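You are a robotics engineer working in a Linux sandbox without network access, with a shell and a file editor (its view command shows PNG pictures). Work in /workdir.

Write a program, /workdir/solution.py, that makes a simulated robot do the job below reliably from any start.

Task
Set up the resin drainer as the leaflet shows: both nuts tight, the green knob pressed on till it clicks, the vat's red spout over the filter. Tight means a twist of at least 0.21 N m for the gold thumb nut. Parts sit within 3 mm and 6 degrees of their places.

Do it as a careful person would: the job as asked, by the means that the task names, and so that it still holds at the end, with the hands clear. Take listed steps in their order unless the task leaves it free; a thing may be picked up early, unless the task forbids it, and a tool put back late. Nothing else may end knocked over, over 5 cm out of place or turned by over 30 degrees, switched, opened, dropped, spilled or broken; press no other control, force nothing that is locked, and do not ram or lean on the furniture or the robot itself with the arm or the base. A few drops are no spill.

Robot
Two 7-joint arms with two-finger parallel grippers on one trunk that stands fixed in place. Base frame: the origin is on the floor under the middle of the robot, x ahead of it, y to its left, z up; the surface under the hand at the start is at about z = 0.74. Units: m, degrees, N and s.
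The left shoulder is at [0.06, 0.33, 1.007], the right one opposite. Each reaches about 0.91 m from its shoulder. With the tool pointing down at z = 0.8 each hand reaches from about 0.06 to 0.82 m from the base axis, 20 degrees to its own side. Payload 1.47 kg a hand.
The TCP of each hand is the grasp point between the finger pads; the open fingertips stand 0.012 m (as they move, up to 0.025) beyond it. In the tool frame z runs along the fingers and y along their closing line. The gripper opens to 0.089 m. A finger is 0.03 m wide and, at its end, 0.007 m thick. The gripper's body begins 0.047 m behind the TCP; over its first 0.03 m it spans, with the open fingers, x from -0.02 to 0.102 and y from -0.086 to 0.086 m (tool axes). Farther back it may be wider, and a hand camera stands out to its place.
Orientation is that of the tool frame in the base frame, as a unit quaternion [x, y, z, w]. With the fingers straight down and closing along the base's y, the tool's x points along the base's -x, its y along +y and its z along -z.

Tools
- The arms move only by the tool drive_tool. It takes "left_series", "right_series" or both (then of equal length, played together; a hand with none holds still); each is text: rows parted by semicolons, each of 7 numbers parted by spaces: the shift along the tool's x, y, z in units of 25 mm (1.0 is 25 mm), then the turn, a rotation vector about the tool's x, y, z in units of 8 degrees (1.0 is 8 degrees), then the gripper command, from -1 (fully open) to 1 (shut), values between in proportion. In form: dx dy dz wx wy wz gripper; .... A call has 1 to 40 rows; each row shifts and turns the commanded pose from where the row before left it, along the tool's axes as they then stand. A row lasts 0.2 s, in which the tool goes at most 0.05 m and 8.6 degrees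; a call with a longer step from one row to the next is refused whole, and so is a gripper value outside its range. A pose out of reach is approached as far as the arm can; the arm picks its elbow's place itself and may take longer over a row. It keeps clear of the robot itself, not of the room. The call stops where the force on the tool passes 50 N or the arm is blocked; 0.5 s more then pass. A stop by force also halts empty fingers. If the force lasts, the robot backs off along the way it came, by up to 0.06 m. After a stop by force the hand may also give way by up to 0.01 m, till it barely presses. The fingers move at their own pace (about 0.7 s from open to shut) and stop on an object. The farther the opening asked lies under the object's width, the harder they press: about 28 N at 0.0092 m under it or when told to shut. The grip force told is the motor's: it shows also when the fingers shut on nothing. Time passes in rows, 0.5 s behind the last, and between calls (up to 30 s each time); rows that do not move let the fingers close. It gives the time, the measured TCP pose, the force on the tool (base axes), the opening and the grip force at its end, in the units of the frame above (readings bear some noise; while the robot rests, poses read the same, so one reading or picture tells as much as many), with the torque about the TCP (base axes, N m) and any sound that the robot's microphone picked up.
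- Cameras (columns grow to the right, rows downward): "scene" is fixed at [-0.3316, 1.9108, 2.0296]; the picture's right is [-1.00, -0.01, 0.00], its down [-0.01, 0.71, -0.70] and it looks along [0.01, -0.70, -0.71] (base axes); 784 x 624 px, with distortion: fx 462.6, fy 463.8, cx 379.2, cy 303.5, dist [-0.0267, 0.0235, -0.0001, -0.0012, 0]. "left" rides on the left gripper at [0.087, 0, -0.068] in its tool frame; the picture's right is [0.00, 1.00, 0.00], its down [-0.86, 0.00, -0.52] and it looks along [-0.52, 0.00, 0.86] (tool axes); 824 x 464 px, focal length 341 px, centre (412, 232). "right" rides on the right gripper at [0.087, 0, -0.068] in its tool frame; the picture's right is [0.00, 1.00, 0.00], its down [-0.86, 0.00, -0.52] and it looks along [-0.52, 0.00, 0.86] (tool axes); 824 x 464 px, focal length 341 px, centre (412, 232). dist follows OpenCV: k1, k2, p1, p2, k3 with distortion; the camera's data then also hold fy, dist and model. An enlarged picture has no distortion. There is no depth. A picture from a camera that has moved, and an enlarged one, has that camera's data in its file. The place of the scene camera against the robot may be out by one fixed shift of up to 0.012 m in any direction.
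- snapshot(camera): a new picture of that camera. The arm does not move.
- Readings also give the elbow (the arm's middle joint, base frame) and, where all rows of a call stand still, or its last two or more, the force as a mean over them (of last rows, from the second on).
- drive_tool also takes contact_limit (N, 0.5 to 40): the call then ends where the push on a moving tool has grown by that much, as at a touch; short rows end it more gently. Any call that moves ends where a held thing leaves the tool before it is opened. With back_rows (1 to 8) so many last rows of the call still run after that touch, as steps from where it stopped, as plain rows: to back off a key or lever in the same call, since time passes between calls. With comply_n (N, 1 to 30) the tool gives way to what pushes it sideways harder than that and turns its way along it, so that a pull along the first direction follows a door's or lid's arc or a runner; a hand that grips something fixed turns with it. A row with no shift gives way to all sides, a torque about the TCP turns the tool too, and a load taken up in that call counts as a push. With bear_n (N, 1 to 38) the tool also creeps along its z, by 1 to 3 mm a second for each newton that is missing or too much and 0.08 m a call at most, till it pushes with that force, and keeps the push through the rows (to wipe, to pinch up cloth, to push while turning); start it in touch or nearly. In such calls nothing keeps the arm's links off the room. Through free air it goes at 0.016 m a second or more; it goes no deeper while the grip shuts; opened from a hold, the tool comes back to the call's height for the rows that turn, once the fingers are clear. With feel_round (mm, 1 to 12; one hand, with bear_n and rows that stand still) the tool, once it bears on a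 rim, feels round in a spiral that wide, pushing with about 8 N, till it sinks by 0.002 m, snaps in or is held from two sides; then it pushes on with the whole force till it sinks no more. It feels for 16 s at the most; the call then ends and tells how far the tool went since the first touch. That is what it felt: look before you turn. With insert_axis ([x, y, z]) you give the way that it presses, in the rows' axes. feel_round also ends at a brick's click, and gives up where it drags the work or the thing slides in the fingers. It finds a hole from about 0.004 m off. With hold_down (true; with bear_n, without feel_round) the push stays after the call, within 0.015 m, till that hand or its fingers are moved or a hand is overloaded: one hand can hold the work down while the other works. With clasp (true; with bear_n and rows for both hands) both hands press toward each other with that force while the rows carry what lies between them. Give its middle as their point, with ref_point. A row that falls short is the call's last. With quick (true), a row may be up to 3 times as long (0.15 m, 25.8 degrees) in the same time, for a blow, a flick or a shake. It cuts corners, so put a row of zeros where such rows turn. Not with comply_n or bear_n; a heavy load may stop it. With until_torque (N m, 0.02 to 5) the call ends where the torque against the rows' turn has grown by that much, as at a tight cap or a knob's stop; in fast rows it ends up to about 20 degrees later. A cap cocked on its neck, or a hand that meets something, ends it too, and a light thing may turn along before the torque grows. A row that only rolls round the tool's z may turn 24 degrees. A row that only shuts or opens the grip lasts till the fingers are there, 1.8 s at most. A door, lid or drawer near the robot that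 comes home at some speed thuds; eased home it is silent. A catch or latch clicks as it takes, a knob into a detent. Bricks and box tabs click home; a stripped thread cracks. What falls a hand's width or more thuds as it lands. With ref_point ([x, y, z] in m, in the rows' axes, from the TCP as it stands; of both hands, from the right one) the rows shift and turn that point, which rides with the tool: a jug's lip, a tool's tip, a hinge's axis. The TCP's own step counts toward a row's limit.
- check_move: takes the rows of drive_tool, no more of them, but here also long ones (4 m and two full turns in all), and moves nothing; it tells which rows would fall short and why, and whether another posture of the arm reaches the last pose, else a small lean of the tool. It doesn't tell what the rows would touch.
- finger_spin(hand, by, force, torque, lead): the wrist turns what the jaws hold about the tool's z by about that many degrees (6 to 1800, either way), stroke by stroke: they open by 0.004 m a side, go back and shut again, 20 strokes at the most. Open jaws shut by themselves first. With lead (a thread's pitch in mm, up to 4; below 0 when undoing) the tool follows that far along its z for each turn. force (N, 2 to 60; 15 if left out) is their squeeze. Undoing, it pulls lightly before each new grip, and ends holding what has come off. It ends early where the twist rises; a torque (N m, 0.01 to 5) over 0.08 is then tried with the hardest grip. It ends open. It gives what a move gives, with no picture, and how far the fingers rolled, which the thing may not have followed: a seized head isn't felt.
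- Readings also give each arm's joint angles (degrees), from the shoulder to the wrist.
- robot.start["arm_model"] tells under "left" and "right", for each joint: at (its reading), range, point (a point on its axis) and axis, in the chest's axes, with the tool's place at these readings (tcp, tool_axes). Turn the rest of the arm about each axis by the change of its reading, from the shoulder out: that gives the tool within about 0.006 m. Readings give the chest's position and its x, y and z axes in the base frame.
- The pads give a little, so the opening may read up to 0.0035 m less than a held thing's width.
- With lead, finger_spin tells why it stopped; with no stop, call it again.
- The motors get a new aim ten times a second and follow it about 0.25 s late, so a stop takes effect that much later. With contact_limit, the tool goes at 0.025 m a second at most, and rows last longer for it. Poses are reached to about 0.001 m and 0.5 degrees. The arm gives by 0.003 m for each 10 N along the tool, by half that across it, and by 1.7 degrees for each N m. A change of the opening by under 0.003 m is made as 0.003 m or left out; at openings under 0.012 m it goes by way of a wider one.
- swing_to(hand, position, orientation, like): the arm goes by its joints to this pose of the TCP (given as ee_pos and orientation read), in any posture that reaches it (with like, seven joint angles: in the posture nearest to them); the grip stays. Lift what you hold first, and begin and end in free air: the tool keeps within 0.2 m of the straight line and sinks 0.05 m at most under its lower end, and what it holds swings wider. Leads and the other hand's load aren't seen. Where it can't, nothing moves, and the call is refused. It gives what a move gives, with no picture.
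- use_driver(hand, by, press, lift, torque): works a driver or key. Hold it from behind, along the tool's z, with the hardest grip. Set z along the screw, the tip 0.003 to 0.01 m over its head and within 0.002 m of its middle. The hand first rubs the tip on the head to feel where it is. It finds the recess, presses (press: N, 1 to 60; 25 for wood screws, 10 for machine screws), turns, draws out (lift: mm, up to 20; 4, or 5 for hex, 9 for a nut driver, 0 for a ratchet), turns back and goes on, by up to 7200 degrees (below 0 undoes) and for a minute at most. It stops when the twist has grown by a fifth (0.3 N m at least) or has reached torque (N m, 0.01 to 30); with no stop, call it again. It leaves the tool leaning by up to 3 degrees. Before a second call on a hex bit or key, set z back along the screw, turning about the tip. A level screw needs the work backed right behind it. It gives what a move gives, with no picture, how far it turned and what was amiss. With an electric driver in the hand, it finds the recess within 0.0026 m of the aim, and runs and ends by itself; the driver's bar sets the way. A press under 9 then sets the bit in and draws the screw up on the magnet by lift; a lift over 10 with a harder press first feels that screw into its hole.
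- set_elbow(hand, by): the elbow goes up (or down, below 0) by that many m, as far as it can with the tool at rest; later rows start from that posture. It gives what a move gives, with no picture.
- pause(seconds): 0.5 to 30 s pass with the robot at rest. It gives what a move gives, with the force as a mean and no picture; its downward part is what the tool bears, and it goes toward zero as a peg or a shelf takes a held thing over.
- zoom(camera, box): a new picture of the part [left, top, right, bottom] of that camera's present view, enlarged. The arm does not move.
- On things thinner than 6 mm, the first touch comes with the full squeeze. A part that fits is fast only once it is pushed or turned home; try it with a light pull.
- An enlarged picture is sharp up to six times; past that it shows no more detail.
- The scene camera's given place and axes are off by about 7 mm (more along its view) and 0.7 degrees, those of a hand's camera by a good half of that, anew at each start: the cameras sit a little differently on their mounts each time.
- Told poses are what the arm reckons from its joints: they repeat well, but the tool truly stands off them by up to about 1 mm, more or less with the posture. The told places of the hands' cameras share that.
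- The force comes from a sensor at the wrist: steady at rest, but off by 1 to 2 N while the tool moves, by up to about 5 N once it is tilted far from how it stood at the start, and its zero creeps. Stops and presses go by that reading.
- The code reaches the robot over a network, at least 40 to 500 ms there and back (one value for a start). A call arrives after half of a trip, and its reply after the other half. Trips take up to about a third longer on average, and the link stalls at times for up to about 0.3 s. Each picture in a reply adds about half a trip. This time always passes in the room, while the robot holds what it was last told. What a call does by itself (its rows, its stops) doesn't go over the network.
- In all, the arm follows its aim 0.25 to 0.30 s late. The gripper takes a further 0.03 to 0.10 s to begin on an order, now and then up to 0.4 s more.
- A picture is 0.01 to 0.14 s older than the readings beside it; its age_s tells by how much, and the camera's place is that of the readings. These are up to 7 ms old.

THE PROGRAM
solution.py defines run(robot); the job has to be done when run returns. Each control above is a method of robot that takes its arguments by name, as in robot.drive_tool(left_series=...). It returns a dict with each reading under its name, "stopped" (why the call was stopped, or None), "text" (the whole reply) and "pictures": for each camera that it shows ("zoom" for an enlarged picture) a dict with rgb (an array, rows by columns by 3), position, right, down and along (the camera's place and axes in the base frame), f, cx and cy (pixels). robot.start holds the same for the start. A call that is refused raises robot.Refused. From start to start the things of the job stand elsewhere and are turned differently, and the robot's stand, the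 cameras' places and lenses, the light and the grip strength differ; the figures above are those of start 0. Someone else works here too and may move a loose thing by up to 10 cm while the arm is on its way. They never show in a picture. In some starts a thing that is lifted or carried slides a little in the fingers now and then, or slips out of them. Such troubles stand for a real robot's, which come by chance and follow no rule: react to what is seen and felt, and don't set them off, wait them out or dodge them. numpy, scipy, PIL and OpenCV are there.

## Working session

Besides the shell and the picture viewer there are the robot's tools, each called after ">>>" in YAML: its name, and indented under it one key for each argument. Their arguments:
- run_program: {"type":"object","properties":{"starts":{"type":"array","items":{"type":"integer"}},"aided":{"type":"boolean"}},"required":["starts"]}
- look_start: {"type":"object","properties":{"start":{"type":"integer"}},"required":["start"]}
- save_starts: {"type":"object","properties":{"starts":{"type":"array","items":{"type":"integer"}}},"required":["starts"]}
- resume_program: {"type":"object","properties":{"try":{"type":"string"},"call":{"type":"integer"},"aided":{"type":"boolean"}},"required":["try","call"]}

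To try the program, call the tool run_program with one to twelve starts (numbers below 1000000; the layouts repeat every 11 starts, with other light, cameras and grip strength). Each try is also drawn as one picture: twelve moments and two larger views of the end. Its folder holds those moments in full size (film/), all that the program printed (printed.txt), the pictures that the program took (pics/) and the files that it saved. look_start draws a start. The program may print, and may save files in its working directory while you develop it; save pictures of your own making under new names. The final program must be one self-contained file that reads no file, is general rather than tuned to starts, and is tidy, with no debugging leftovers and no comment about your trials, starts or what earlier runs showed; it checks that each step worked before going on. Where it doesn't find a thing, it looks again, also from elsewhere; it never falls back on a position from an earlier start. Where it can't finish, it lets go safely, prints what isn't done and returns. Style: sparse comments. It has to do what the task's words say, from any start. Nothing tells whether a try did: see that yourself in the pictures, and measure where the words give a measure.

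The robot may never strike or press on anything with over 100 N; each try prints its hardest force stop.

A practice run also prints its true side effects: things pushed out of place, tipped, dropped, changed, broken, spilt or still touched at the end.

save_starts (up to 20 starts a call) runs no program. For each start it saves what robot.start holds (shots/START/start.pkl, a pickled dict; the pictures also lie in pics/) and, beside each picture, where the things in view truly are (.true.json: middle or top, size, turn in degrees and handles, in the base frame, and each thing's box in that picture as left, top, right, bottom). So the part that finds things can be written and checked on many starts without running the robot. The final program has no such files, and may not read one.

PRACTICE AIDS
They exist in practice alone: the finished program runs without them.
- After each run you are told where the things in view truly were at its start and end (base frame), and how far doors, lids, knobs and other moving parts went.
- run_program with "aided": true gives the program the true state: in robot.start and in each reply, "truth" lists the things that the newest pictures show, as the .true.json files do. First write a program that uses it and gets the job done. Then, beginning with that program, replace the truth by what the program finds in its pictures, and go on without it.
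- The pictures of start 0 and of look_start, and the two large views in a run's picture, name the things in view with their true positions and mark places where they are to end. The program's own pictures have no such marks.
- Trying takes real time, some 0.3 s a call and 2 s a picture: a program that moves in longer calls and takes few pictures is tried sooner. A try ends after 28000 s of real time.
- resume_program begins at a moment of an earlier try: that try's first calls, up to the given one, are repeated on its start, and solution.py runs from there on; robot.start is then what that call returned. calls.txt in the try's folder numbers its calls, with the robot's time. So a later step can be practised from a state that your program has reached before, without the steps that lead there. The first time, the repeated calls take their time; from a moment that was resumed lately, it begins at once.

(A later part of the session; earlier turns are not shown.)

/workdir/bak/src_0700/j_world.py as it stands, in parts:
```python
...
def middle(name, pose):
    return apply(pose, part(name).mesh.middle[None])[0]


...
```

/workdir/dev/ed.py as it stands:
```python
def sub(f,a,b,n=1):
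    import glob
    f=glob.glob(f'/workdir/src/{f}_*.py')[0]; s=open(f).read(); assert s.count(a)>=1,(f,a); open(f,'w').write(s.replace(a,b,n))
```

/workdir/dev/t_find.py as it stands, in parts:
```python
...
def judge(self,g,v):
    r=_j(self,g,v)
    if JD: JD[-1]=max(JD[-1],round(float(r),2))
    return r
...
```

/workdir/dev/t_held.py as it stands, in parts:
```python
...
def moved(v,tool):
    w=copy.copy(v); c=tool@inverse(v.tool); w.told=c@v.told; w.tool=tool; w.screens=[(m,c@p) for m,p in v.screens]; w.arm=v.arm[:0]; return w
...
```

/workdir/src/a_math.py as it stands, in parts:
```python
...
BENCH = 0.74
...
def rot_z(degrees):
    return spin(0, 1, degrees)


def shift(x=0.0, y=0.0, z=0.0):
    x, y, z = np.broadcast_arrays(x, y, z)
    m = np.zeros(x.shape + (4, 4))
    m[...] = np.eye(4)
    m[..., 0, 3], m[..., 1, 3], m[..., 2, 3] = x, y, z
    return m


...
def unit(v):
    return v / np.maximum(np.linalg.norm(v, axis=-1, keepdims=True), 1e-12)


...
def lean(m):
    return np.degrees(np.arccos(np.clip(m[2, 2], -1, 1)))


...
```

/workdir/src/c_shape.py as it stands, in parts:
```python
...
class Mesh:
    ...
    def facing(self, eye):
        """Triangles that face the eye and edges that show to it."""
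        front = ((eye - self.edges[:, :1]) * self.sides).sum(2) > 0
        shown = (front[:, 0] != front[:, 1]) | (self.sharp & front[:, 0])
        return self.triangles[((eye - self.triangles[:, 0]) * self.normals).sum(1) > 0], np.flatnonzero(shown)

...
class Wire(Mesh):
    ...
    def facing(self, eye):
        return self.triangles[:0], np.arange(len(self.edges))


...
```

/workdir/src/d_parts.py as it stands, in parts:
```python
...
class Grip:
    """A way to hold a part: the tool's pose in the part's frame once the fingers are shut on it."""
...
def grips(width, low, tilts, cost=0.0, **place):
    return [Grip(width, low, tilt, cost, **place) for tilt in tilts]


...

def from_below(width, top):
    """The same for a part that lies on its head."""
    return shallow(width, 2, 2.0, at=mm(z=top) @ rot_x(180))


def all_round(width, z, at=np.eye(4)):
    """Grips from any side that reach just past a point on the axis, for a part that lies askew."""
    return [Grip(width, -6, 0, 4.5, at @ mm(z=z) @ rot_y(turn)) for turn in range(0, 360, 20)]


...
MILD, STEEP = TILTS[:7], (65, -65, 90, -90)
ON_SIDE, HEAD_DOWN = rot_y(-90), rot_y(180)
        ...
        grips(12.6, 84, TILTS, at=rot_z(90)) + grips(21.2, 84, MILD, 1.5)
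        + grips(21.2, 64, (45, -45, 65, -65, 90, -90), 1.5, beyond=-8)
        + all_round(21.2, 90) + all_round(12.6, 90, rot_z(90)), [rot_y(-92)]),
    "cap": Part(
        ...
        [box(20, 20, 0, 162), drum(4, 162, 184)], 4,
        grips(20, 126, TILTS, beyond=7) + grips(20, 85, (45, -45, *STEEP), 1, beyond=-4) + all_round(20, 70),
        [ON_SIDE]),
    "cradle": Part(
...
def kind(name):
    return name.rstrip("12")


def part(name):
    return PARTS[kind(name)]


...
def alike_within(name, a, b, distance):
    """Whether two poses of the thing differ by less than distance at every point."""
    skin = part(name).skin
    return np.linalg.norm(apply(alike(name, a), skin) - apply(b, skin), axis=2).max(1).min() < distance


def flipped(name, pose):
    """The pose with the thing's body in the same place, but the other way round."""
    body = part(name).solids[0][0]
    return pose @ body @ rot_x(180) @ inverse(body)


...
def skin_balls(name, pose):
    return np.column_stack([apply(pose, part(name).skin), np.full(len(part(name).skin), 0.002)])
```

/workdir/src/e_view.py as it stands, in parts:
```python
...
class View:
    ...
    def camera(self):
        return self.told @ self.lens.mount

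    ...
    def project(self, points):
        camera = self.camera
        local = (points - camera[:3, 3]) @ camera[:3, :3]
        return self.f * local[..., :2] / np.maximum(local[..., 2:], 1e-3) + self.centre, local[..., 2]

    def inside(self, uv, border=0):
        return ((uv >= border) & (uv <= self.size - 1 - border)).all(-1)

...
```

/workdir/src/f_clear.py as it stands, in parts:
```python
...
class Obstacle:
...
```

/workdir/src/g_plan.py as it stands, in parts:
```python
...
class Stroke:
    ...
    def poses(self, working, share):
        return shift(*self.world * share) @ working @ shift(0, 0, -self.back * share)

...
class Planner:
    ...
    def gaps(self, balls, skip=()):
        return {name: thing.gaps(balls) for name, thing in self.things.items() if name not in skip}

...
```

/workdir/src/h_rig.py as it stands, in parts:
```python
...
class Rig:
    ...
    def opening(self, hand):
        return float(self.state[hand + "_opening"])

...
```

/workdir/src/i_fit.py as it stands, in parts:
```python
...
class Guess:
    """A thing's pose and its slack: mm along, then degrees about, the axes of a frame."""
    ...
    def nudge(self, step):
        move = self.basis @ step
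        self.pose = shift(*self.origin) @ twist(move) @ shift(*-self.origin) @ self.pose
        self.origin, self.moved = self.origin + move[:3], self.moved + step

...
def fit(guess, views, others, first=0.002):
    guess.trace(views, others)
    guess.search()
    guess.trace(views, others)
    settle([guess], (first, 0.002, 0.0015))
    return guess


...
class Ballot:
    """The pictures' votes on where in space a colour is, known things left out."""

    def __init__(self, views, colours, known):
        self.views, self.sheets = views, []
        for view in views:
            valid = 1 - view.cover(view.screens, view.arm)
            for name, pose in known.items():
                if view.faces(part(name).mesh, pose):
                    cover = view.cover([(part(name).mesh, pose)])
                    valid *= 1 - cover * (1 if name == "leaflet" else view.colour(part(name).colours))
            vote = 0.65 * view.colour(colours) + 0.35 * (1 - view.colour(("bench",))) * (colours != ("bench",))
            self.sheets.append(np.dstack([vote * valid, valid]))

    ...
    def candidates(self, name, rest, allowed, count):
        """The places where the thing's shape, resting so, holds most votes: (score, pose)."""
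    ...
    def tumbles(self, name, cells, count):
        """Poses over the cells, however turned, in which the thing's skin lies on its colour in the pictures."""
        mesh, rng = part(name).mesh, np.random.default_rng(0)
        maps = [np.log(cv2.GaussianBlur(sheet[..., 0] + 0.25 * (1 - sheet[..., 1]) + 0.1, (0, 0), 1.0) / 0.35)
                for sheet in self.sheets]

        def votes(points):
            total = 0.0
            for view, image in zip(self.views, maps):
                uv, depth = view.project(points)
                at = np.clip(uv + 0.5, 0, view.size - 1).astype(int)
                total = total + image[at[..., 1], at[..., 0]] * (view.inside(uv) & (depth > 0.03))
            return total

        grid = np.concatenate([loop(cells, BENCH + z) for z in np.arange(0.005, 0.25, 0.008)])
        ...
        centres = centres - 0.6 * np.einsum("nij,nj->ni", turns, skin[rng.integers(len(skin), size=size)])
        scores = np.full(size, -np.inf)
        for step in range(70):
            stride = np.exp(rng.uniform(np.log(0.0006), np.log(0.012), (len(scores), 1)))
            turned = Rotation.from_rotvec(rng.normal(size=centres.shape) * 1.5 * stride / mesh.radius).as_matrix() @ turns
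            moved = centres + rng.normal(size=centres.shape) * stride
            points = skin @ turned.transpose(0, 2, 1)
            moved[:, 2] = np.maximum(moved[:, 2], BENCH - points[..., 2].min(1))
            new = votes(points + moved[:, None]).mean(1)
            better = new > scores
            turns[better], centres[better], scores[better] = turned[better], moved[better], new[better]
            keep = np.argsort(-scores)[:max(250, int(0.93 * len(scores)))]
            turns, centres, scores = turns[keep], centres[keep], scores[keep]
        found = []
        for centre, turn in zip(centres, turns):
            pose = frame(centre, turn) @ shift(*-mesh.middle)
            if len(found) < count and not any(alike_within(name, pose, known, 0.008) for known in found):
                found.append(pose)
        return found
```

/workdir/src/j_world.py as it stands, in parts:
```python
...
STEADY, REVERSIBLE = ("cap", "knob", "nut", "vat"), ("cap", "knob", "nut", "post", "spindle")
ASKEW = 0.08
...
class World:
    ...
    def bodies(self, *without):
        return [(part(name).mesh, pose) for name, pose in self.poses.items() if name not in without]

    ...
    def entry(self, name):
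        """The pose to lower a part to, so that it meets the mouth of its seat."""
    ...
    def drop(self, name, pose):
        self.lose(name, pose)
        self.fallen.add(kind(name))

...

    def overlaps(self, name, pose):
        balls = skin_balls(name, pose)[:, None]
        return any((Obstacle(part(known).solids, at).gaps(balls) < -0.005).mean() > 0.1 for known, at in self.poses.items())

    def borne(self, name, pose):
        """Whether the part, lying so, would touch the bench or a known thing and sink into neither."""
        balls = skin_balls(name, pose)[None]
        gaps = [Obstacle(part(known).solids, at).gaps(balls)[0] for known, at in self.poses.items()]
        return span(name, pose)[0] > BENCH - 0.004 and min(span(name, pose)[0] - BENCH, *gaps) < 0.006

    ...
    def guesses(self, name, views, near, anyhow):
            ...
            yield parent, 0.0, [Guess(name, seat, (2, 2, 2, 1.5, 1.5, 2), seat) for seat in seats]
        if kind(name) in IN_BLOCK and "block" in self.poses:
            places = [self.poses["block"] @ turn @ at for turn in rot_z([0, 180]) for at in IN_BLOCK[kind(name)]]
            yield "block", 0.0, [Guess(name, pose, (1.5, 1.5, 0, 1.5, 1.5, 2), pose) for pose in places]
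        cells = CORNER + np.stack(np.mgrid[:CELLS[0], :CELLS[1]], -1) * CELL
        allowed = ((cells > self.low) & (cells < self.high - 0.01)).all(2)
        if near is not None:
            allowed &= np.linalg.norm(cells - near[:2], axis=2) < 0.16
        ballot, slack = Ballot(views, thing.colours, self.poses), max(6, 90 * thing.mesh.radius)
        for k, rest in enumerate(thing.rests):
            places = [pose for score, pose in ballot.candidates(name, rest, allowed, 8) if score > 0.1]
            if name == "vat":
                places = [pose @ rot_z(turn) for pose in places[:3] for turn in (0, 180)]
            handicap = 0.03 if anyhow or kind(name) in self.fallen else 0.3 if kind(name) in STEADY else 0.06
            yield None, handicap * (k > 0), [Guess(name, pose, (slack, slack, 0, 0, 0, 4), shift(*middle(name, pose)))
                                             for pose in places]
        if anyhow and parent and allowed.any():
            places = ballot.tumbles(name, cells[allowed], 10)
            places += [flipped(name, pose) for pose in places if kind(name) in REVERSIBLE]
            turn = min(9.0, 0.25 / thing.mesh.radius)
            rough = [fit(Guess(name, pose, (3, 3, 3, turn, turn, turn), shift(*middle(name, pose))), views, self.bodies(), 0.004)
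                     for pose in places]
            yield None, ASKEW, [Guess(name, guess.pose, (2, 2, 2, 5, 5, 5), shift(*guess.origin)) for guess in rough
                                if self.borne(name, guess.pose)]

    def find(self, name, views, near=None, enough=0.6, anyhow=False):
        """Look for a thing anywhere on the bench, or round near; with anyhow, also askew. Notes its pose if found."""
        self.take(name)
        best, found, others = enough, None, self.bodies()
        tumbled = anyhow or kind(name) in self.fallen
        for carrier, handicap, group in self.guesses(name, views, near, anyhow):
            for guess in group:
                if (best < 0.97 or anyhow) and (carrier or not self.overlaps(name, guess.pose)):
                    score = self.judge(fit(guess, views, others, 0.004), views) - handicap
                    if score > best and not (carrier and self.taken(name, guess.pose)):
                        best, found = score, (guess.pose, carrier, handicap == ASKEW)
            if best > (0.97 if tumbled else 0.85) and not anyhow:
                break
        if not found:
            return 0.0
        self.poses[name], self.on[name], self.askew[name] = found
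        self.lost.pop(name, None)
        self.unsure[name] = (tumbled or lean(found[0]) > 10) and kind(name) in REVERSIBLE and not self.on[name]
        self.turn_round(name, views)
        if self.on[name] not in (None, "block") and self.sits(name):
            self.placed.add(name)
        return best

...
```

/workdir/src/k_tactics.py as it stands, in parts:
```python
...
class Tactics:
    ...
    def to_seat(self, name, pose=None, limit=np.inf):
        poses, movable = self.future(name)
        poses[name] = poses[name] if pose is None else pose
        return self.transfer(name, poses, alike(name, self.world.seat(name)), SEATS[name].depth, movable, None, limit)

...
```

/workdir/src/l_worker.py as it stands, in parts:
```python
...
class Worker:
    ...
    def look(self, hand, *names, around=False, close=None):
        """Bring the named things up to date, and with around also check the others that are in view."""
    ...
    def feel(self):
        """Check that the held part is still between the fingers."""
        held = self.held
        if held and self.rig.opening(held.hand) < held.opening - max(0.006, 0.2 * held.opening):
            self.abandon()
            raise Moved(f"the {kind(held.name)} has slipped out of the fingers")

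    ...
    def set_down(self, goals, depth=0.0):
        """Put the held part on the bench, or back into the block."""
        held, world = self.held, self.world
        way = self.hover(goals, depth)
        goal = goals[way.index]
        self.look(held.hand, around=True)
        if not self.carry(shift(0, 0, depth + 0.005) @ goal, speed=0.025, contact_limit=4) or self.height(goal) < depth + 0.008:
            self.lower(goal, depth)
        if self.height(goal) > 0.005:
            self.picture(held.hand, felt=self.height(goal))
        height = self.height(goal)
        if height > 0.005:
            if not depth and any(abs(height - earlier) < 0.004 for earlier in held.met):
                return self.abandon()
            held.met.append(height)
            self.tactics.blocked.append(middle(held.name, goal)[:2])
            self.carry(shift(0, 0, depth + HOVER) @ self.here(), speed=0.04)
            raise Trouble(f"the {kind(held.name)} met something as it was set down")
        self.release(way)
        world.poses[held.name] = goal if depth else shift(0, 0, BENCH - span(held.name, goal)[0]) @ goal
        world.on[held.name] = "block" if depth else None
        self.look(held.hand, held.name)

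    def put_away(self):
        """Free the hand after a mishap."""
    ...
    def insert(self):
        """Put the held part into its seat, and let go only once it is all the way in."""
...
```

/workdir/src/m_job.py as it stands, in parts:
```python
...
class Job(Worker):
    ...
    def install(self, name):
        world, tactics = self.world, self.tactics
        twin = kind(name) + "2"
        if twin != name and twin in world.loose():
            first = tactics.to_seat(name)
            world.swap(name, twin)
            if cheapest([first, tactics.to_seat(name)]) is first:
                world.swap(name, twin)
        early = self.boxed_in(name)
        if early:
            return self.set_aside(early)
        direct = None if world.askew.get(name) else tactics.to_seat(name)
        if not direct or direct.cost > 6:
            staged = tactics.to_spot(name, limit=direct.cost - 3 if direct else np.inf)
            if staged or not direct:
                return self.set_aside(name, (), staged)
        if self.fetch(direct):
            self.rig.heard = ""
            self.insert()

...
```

```bash
cd /workdir && cat > /tmp/e5.py <<'E'
exec(open('/workdir/dev/ed.py').read())
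# area-weighted votes
sub('i','''sheet[..., 0] + 0.25 * (1 - sheet[..., 1]) + 0.1''','''sheet[..., 0] + 0.18 * (1 - sheet[..., 1]) + 0.1''')
sub('i','''        def votes(points):
            total = 0.0
            for view, image in zip(self.views, maps):
                uv, depth = view.project(points)
                at = np.clip(uv + 0.5, 0, view.size - 1).astype(int)
                total = total + image[at[..., 1], at[..., 0]] * (view.inside(uv) & (depth > 0.03))
            return total
''','''        def votes(points, normals=None):
            total = 0.0
            for view, image in zip(self.views, maps):
                uv, depth = view.project(points)
                at = np.clip(uv + 0.5, 0, view.size - 1).astype(int)
                area = 1 if normals is None else np.abs(normals @ unit(points[:, 0] - view.camera[:3, 3])[..., None])[..., 0]
                total = total + area * image[at[..., 1], at[..., 0]] * (view.inside(uv) & (depth > 0.03))
            return total
''')
sub('i','''            new = votes(points + moved[:, None]).mean(1)''','''            new = votes(points + moved[:, None], part(name).facing[::2] @ turned.transpose(0, 2, 1)).mean(1)''')
sub('i','''            keep = np.argsort(-scores)[:max(250, int(0.93 * len(scores)))]''','''            keep = np.argsort(-scores)[:max(400, int(0.94 * len(scores)))]''')
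sub('i','''alike_within(name, pose, known, 0.008) for''','''alike_within(name, pose, known, 0.3 * mesh.radius) for''')
sub('i','''    """The pictures' votes on where in space a colour is, known things left out."""

    def __init__(self, views, colours, known):''','''    """The pictures' votes on where in space a colour is, known things left out. For a shiny thing edges vote, too."""

    def __init__(self, views, colours, known, shiny=False):''')
sub('i','''            self.sheets.append(np.dstack([vote * valid, valid]))''','''            if shiny:
                steep = np.linalg.norm(cv2.morphologyEx(view.tone, cv2.MORPH_GRADIENT, np.ones((3, 3), np.uint8)), axis=2)
                vote = np.maximum(vote, cv2.GaussianBlur(np.clip(steep / 0.7 - 0.6, 0, 1), (0, 0), 3))
            self.sheets.append(np.dstack([vote * valid, valid]))''')
s=open('/workdir/src/j_world.py').read()
a,b=s.index('        ballot, slack = Ballot(views, thing.colours'),s.index('    def find(self')
s=s[:a]+'''        ballot, slack = Ballot(views, thing.colours, self.poses, kind(name) == "post"), max(6, 90 * thing.mesh.radius)
        for k, rest in enumerate(thing.rests):
            places = [pose for score, pose in ballot.candidates(name, rest, allowed, 8) if score > 0.07]
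            if last is not None and np.allclose(last[2], (shift(0, 0, BENCH) @ rest)[2], atol=0.001):
                places.insert(0, last)
            if name == "vat" or kind(name) == "post" and k == 0:
                places = [pose @ rot_z(turn) for pose in places[:4] for turn in ((0, 180) if name == "vat" else (0, 22, 45, 67))]
            handicap = 0.03 if anyhow or kind(name) in self.fallen else 0.3 if kind(name) in STEADY else 0.06
            yield None, handicap * (k > 0), [Guess(name, pose, (slack, slack, 0, 0, 0, 4), shift(*middle(name, pose)))
                                             for pose in places if not self.overlaps(name, pose, self.poses)]
        if anyhow and parent and allowed.any():
            yield None, ASKEW, self.tumble(name, views, ballot.tumbles(name, cells[allowed], 10) + [last] * (last is not None))

    def tumble(self, name, views, places):
        """A guess for a part that may lie anyhow, if any: the best fit from the places and from poses round the best."""
        mesh, rng, found = part(name).mesh, np.random.default_rng(0), []
        arms = [np.linalg.norm(np.cross(mesh.points - mesh.middle, axis), axis=1).max() for axis in (X, Y, Z)]
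        slack = np.concatenate([[3, 3, 3], np.degrees(0.003 / np.array(arms))])
        twins = [known for known in self.poses if kind(known) == kind(name)]
        places = places + [flipped(name, pose) for pose in places if kind(name) in REVERSIBLE + ("post",)]
        for count in range(len(places) + 30):
            if count < len(places):
                guess = Guess(name, places[count], slack, places[count] @ shift(*mesh.middle))
            elif found and found[0][0] < 1.05:
                guess = Guess(name, found[0][1], slack, found[0][1] @ shift(*mesh.middle))
                guess.nudge(rng.normal(size=6) * rng.uniform(0.5, 2.5))
                guess.moved[:] = 0
            else:
                break
            pose = fit(guess, views, self.bodies(), 0.004).pose
            if self.borne(name, pose) and not self.overlaps(name, pose, twins):
                found = sorted(found + [(self.judge(guess, views), pose)], key=lambda entry: -entry[0])
        return [Guess(name, pose, slack / 2, pose @ shift(*mesh.middle)) for _, pose in found[:1]]

'''+s[b:]
open('/workdir/src/j_world.py','w').write(s)
sub('j','''REVERSIBLE + ("post",)]''','''REVERSIBLE]''')
sub('j','''                if (best < 0.97 or anyhow) and (carrier or not self.overlaps(name, guess.pose)):''','''                if best < 0.97 or anyhow:''')
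sub('j','''    def overlaps(self, name, pose):
        balls = skin_balls(name, pose)[:, None]
        return any((Obstacle(part(known).solids, at).gaps(balls) < -0.005).mean() > 0.1 for known, at in self.poses.items())''','''    def overlaps(self, name, pose, among):
        balls = skin_balls(name, pose)[:, None]
        return any((Obstacle(part(known).solids, self.poses[known]).gaps(balls) < -0.005).mean() > 0.1 for known in among)''')
sub('j','''"""Whether the part, lying so, would touch the bench or a known thing and sink into neither."""''','''"""Whether the part, lying so, would rest on the bench or touch a known thing."""''')
# grips for parts that lie flat
sub('d','''def from_below(''','''def flat(width, low, reach, cost):
    """Grips for a thin part that lies on its side: the leading corner of the fingers gets so far past its axis."""
    return [Grip(width, low, s * tilt, cost, beyond=(reach - 15 * np.cos(np.radians(tilt))) / np.sin(np.radians(tilt)))
            for tilt in (45, 65, 90) for s in (1, -1)]


def from_below(''')
sub('d','''        + grips(21.2, 64, (45, -45, 65, -65, 90, -90), 1.5, beyond=-8)
        + all_round''','''        + flat(21.2, 64, 4.3, 1.5) + all_round''')
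sub('d','''grips(20, 85, (45, -45, *STEEP), 1, beyond=-4) + all_round(20, 70),
        [ON_SIDE]),''','''flat(20, 85, 7.7, 1) + all_round(20, 70), [ON_SIDE]),''')
# worker
sub('l','''        if held and self.rig.opening(held.hand) < held.opening - max(0.006, 0.2 * held.opening):''','''        if held and self.rig.opening(held.hand) < (held.opening + self.rig.asked[held.hand]) / 2:''')
sub('l','''        self.look(held.hand, held.name)

    def put_away''','''        if lean(goal) > 10:
            world.drop(held.name, world.poses[held.name])
        self.look(held.hand, held.name)

    def put_away''')
sub('m','''        direct = None if world.askew.get(name) else tactics.to_seat(name)''','''        vague = world.askew.get(name) or kind(name) in STEADY and lean(world.poses[name]) > 10
        direct = None if vague else tactics.to_seat(name)''')
E
python3 /tmp/e5.py; export OMP_NUM_THREADS=1; (timeout 560 python3 dev/t_find.py 026_27 026_34 026_33 -n3 -v > /tmp/f1.txt 2>&1 & timeout 560 python3 dev/t_find.py 026_35 026_36 026_37 -n3 -v > /tmp/f2.txt 2>&1; wait; cat /tmp/f1.txt /tmp/f2.txt | sed 's/026_//; s/  */ /g' | cut -c1-150)
```

```text
 27 post2 v14+3 0.87 [0.41, 0, 0.87, 0.36, 0] [-1. -0.9 0.5] tilt 0/0 3s
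BAD 27 post2 v17+3 0.36 [0.29, 0, 0.34, 0.39, 0] [ 49.6 154.2 -81.3] tilt 90/0 4s
BAD 27 post2 v20+7 0.50 [0.35, 1.11, 0.34, 0.53, 0.44] [ 2.3 187.4 -81.3] tilt 90/0 5s
 27 scraper v43+3 1.01 ASKEW [0.4, 0.96, 0, 1.09, 1.09] [-0.7 0.2 -0.2] tilt 4/4 2s
 27 scraper v46+3 1.08 block [0.3, 1.08, 0.07, 1.09, 1.08] [-0.3 0. -0.2] tilt 4/4 2s
 27 bottle v62+3 1.03 [0.41, 1.03, 1.04, 1.04] [-0.6 0.3 0. ] tilt 0/0 3s
 27 bottle v65+3 1.01 [0.23, 1.01, 0.53, 0.5] [-0.7 -0.4 0. ] tilt 0/0 3s
 27 bottle v71+3 0.99 [0.36, 0.99, 1.02, 1.01] [-1.1 0. 0. ] tilt 0/0 3s
 27 bottle v74+3 1.04 [0.25, 1.04, 0.43, 0.42] [-0.6 -0.1 0. ] tilt 0/0 3s
BAD 27 roll v118+3 0.00 [0.21, 0, 0, 0] None 0.0 2s
 27 roll v121+7 1.18 [0.23, 1.18, 0.72, 0.81] [1.8 2.2 0. ] tilt 0/0 4s
 27 roll v128+3 1.16 [0.15, 1.16, 1.12, 1.11] [-0.7 -0.1 0. ] tilt 0/0 2s
27 12 cases
 34 funnel v10+3 1.11 [0.35, 1.14, 0.34, 1.14, 1.15] [-0.1 1.1 1.1] tilt 65/65 3s
 34 funnel v13+3 1.11 [0.29, 1.14, 0.35, 1.13, 1.13] [-0.3 0.9 1.1] tilt 65/65 3s
 34 cap v20+3 1.19 base [1.19, 0, 0, 1.13, 1.12] [-0.7 0.8 -0.8] tilt 1/0 2s
 34 cap v23+3 1.05 base [1.05, 0, 0, 1.07, 1.05] [-0.9 1.9 1.5] tilt 0/0 2s
 34 scraper v30+3 1.10 block [0.16, 1.1, 0, 1.1, 1.1] [ 0.2 0.2 -0.2] tilt 4/4 2s
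 34 scraper v33+3 1.07 block [0.15, 1.07, 0, 1.06, 1.07] [ 0.2 0.6 -0.3] tilt 4/4 2s
BAD 34 post2 v110+3 0.57 block [0.01, 0.57, 0.36, 0.35, 0.34] [ 175.9 -310.9 6.4] tilt 3/0 3s
BAD 34 post2 v113+3 1.01 [0, 0.99, 1.01, 1.01, 0.99] [-279.4 351.3 0.5] tilt 0/0 3s
BAD 34 post2 v116+7 0.64 block [0.43, 1.03, 0.42, 0.66, 0.58] [ 227.8 -119.7 6.5] tilt 2/0 5s
34 9 cases
 33 scraper v35+3 1.06 block [0.05, 1.06, 0, 1.08, 1.08] [ 0.9 1.4 -0.3] tilt 4/4 2s
 33 scraper v38+3 1.07 block [0.07, 1.07, 0, 0.55, 0.54] [ 0.8 1.1 -0.2] tilt 4/4 2s
 33 spindle v63+3 1.01 ASKEW [0.43, 0.45, 1.08, 1.09] [-0. 1.2 -0.2] tilt 18/18 2s
 33 spindle v66+3 0.99 ASKEW [0.43, 0.64, 1.07, 1.07] [-0.8 1.4 0.9] tilt 18/18 2s
 33 roll v105+3 1.01 [0.22, 1.01, 1.03, 1.01] [-0.1 1.3 0. ] tilt 0/0 2s
 33 roll v108+3 1.17 [0.2, 1.17, 1.11, 1.11] [0.8 0.2 0. ] tilt 0/0 2s
 33 knob v134+3 1.11 [0, 1.11, 0.85, 0.45, 0] [0.1 1.9 0.3] tilt 0/0 2s
 33 knob v137+3 1.00 [0, 1.0, 0.61, 1.05, 1.02] [-0.4 1.7 0.3] tilt 0/0 2s
33 8 cases
 35 cap v15+3 1.17 base [1.17, 0.08, 0, 1.13, 1.18] [-0.5 1.4 2.7] tilt 2/0 2s
 35 cap v18+3 1.19 base [1.19, 0.09, 0, 1.14, 1.19] [-0.4 0.5 0.8] tilt 2/0 2s
 35 bottle v34+3 0.89 ASKEW [0.38, 0.34, 0.98, 0.97] [ 0.2 -0.6 0.5] tilt 59/60 2s
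BAD 35 bottle v37+7 0.44 ASKEW [0.27, 0.4, 0.54, 0.52] [-476.7 526.3 -4.3] tilt 17/60 3s
 35 bottle v43+4 0.92 ASKEW [0.38, 0, 1.01, 1.0] [ 0.4 -0.4 -0.3] tilt 59/60 3s
35 5 cases
 36 scraper v23+3 1.08 ASKEW [0, 0.12, 0, 1.14, 1.16] [ 0.2 -0.3 0.3] tilt 88/87 2s
 36 scraper v26+7 1.00 ASKEW [0.06, 0.11, 0.01, 1.07, 1.08] [-0.1 -0.8 -1.1] tilt 87/87 3s
 36 scraper v32+4 1.00 ASKEW [0.04, 0.11, 0, 1.13, 1.08] [-0.2 -0.5 -0.3] tilt 87/87 3s
 36 spindle v107+3 1.14 base [1.14, 0.56, 1.14, 1.14] [-0.2 -0.5 -0.1] tilt 0/0 2s
 36 spindle v110+3 1.10 base [1.1, 0.3, 1.09, 1.09] [-0.3 0.5 0.8] tilt 0/0 2s
 36 filter v141+3 0.89 ASKEW [0.45, 0.05, 0, 0.06, 1.01, 0.97] [0.1 0.1 1.4] tilt 53/53 4s
 36 filter v144+3 0.94 ASKEW [0.49, 0.04, 0, 0.06, 1.03, 1.02] [-0.5 0.2 2.1] tilt 53/53 4s
 36 filter v147+7 0.97 ASKEW [0.58, 0.11, 0.07, 0.23, 1.05, 1.05] [-0.9 -0.4 1.2] tilt 53/53 5s
 36 knob v161+3 1.12 [0.16, 0.72, 1.15, 1.14, 1.14] [ 0.5 -1.5 0.4] tilt 180/180 2s
 36 knob v164+3 1.09 [0, 0.57, 1.12, 1.14, 1.12] [ 0.3 -1. 0.4] tilt 180/180 2s
 36 nut2 v317+3 1.12 [0, 1.12, 0.77, 0.72, 0] [-0.4 0.8 0.2] tilt 0/0 2s
 36 nut2 v320+3 1.03 ASKEW [0, 1.0, 0.59, 1.06, 1.11] [ 0. -0.1 1.2] tilt 0/0 2s
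 36 nut2 v326+3 1.15 [0, 1.15, 0.74, 1.18, 1.17] [0.4 0.2 0.2] tilt 0/0 1s
36 13 cases
 37 cap v14+3 1.13 [0, 1.13, 0.62, 0.81, 0.77] [-0.2 0.3 0.1] tilt 0/0 2s
 37 cap v17+3 1.02 [0, 1.02, 0.4, 1.04, 1.02] [-0.3 0.5 0.1] tilt 0/0 2s
 37 bottle v42+3 1.01 base [1.01, 0.5, 0.6, 0.58] [-0.4 0.4 0.6] tilt 0/0 3s
 37 bottle v45+3 1.00 base [1.0, 0.51, 0.42, 0] [0. 0.9 0.4] tilt 0/0 2s
 37 spindle v52+3 1.10 base [1.1, 0.65, 1.08, 1.1] [-0.1 0.5 -0. ] tilt 0/0 2s
 37 spindle v55+3 1.05 base [1.05, 0.26, 1.05, 1.05] [0.3 0.5 0.2] tilt 0/0 2s
 37 filter v81+3 1.14 funnel [1.14, 0.13, 0.08, 0.07, 0.72, 0.69] [ 0. 0.8 -0.6] tilt 0/0 4s
 37 filter v84+3 1.14 funnel [1.14, 0.07, 0, 0, 0.7, 0.7] [0.1 1.4 0.2] tilt 0/0 4s
 37 post2 v111+3 1.01 block [0.4, 1.01, 0, 0.39, 0] [0.2 0.5 0.5] tilt 0/0 3s
 37 post2 v114+3 1.11 block [0.1, 1.11, 0.59, 0.52, 0.51] [-0.3 0.4 0.5] tilt 0/0 3s
37 10 cases
```

```bash
cd /workdir && wc -l src/*.py && ls runs 2>/dev/null | tail; ls; cat dev/ed.py
```

```text
   115 src/a_math.py
    87 src/b_kin.py
   105 src/c_shape.py
   259 src/d_parts.py
   204 src/e_view.py
    71 src/f_clear.py
   211 src/g_plan.py
   127 src/h_rig.py
   234 src/i_fit.py
   288 src/j_world.py
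   175 src/k_tactics.py
   377 src/l_worker.py
   195 src/m_job.py
  2448 total
025_start29
025_start30
025_start31
025_start32
026_start27
026_start33
026_start34
026_start35
026_start36
026_start37
__pycache__
bak
dev
pics
runs
shots
solution.py
src
start0
def sub(f,a,b,n=1):
    import glob
    f=glob.glob(f'/workdir/src/{f}_*.py')[0]; s=open(f).read(); assert s.count(a)>=1,(f,a); open(f,'w').write(s.replace(a,b,n))
```

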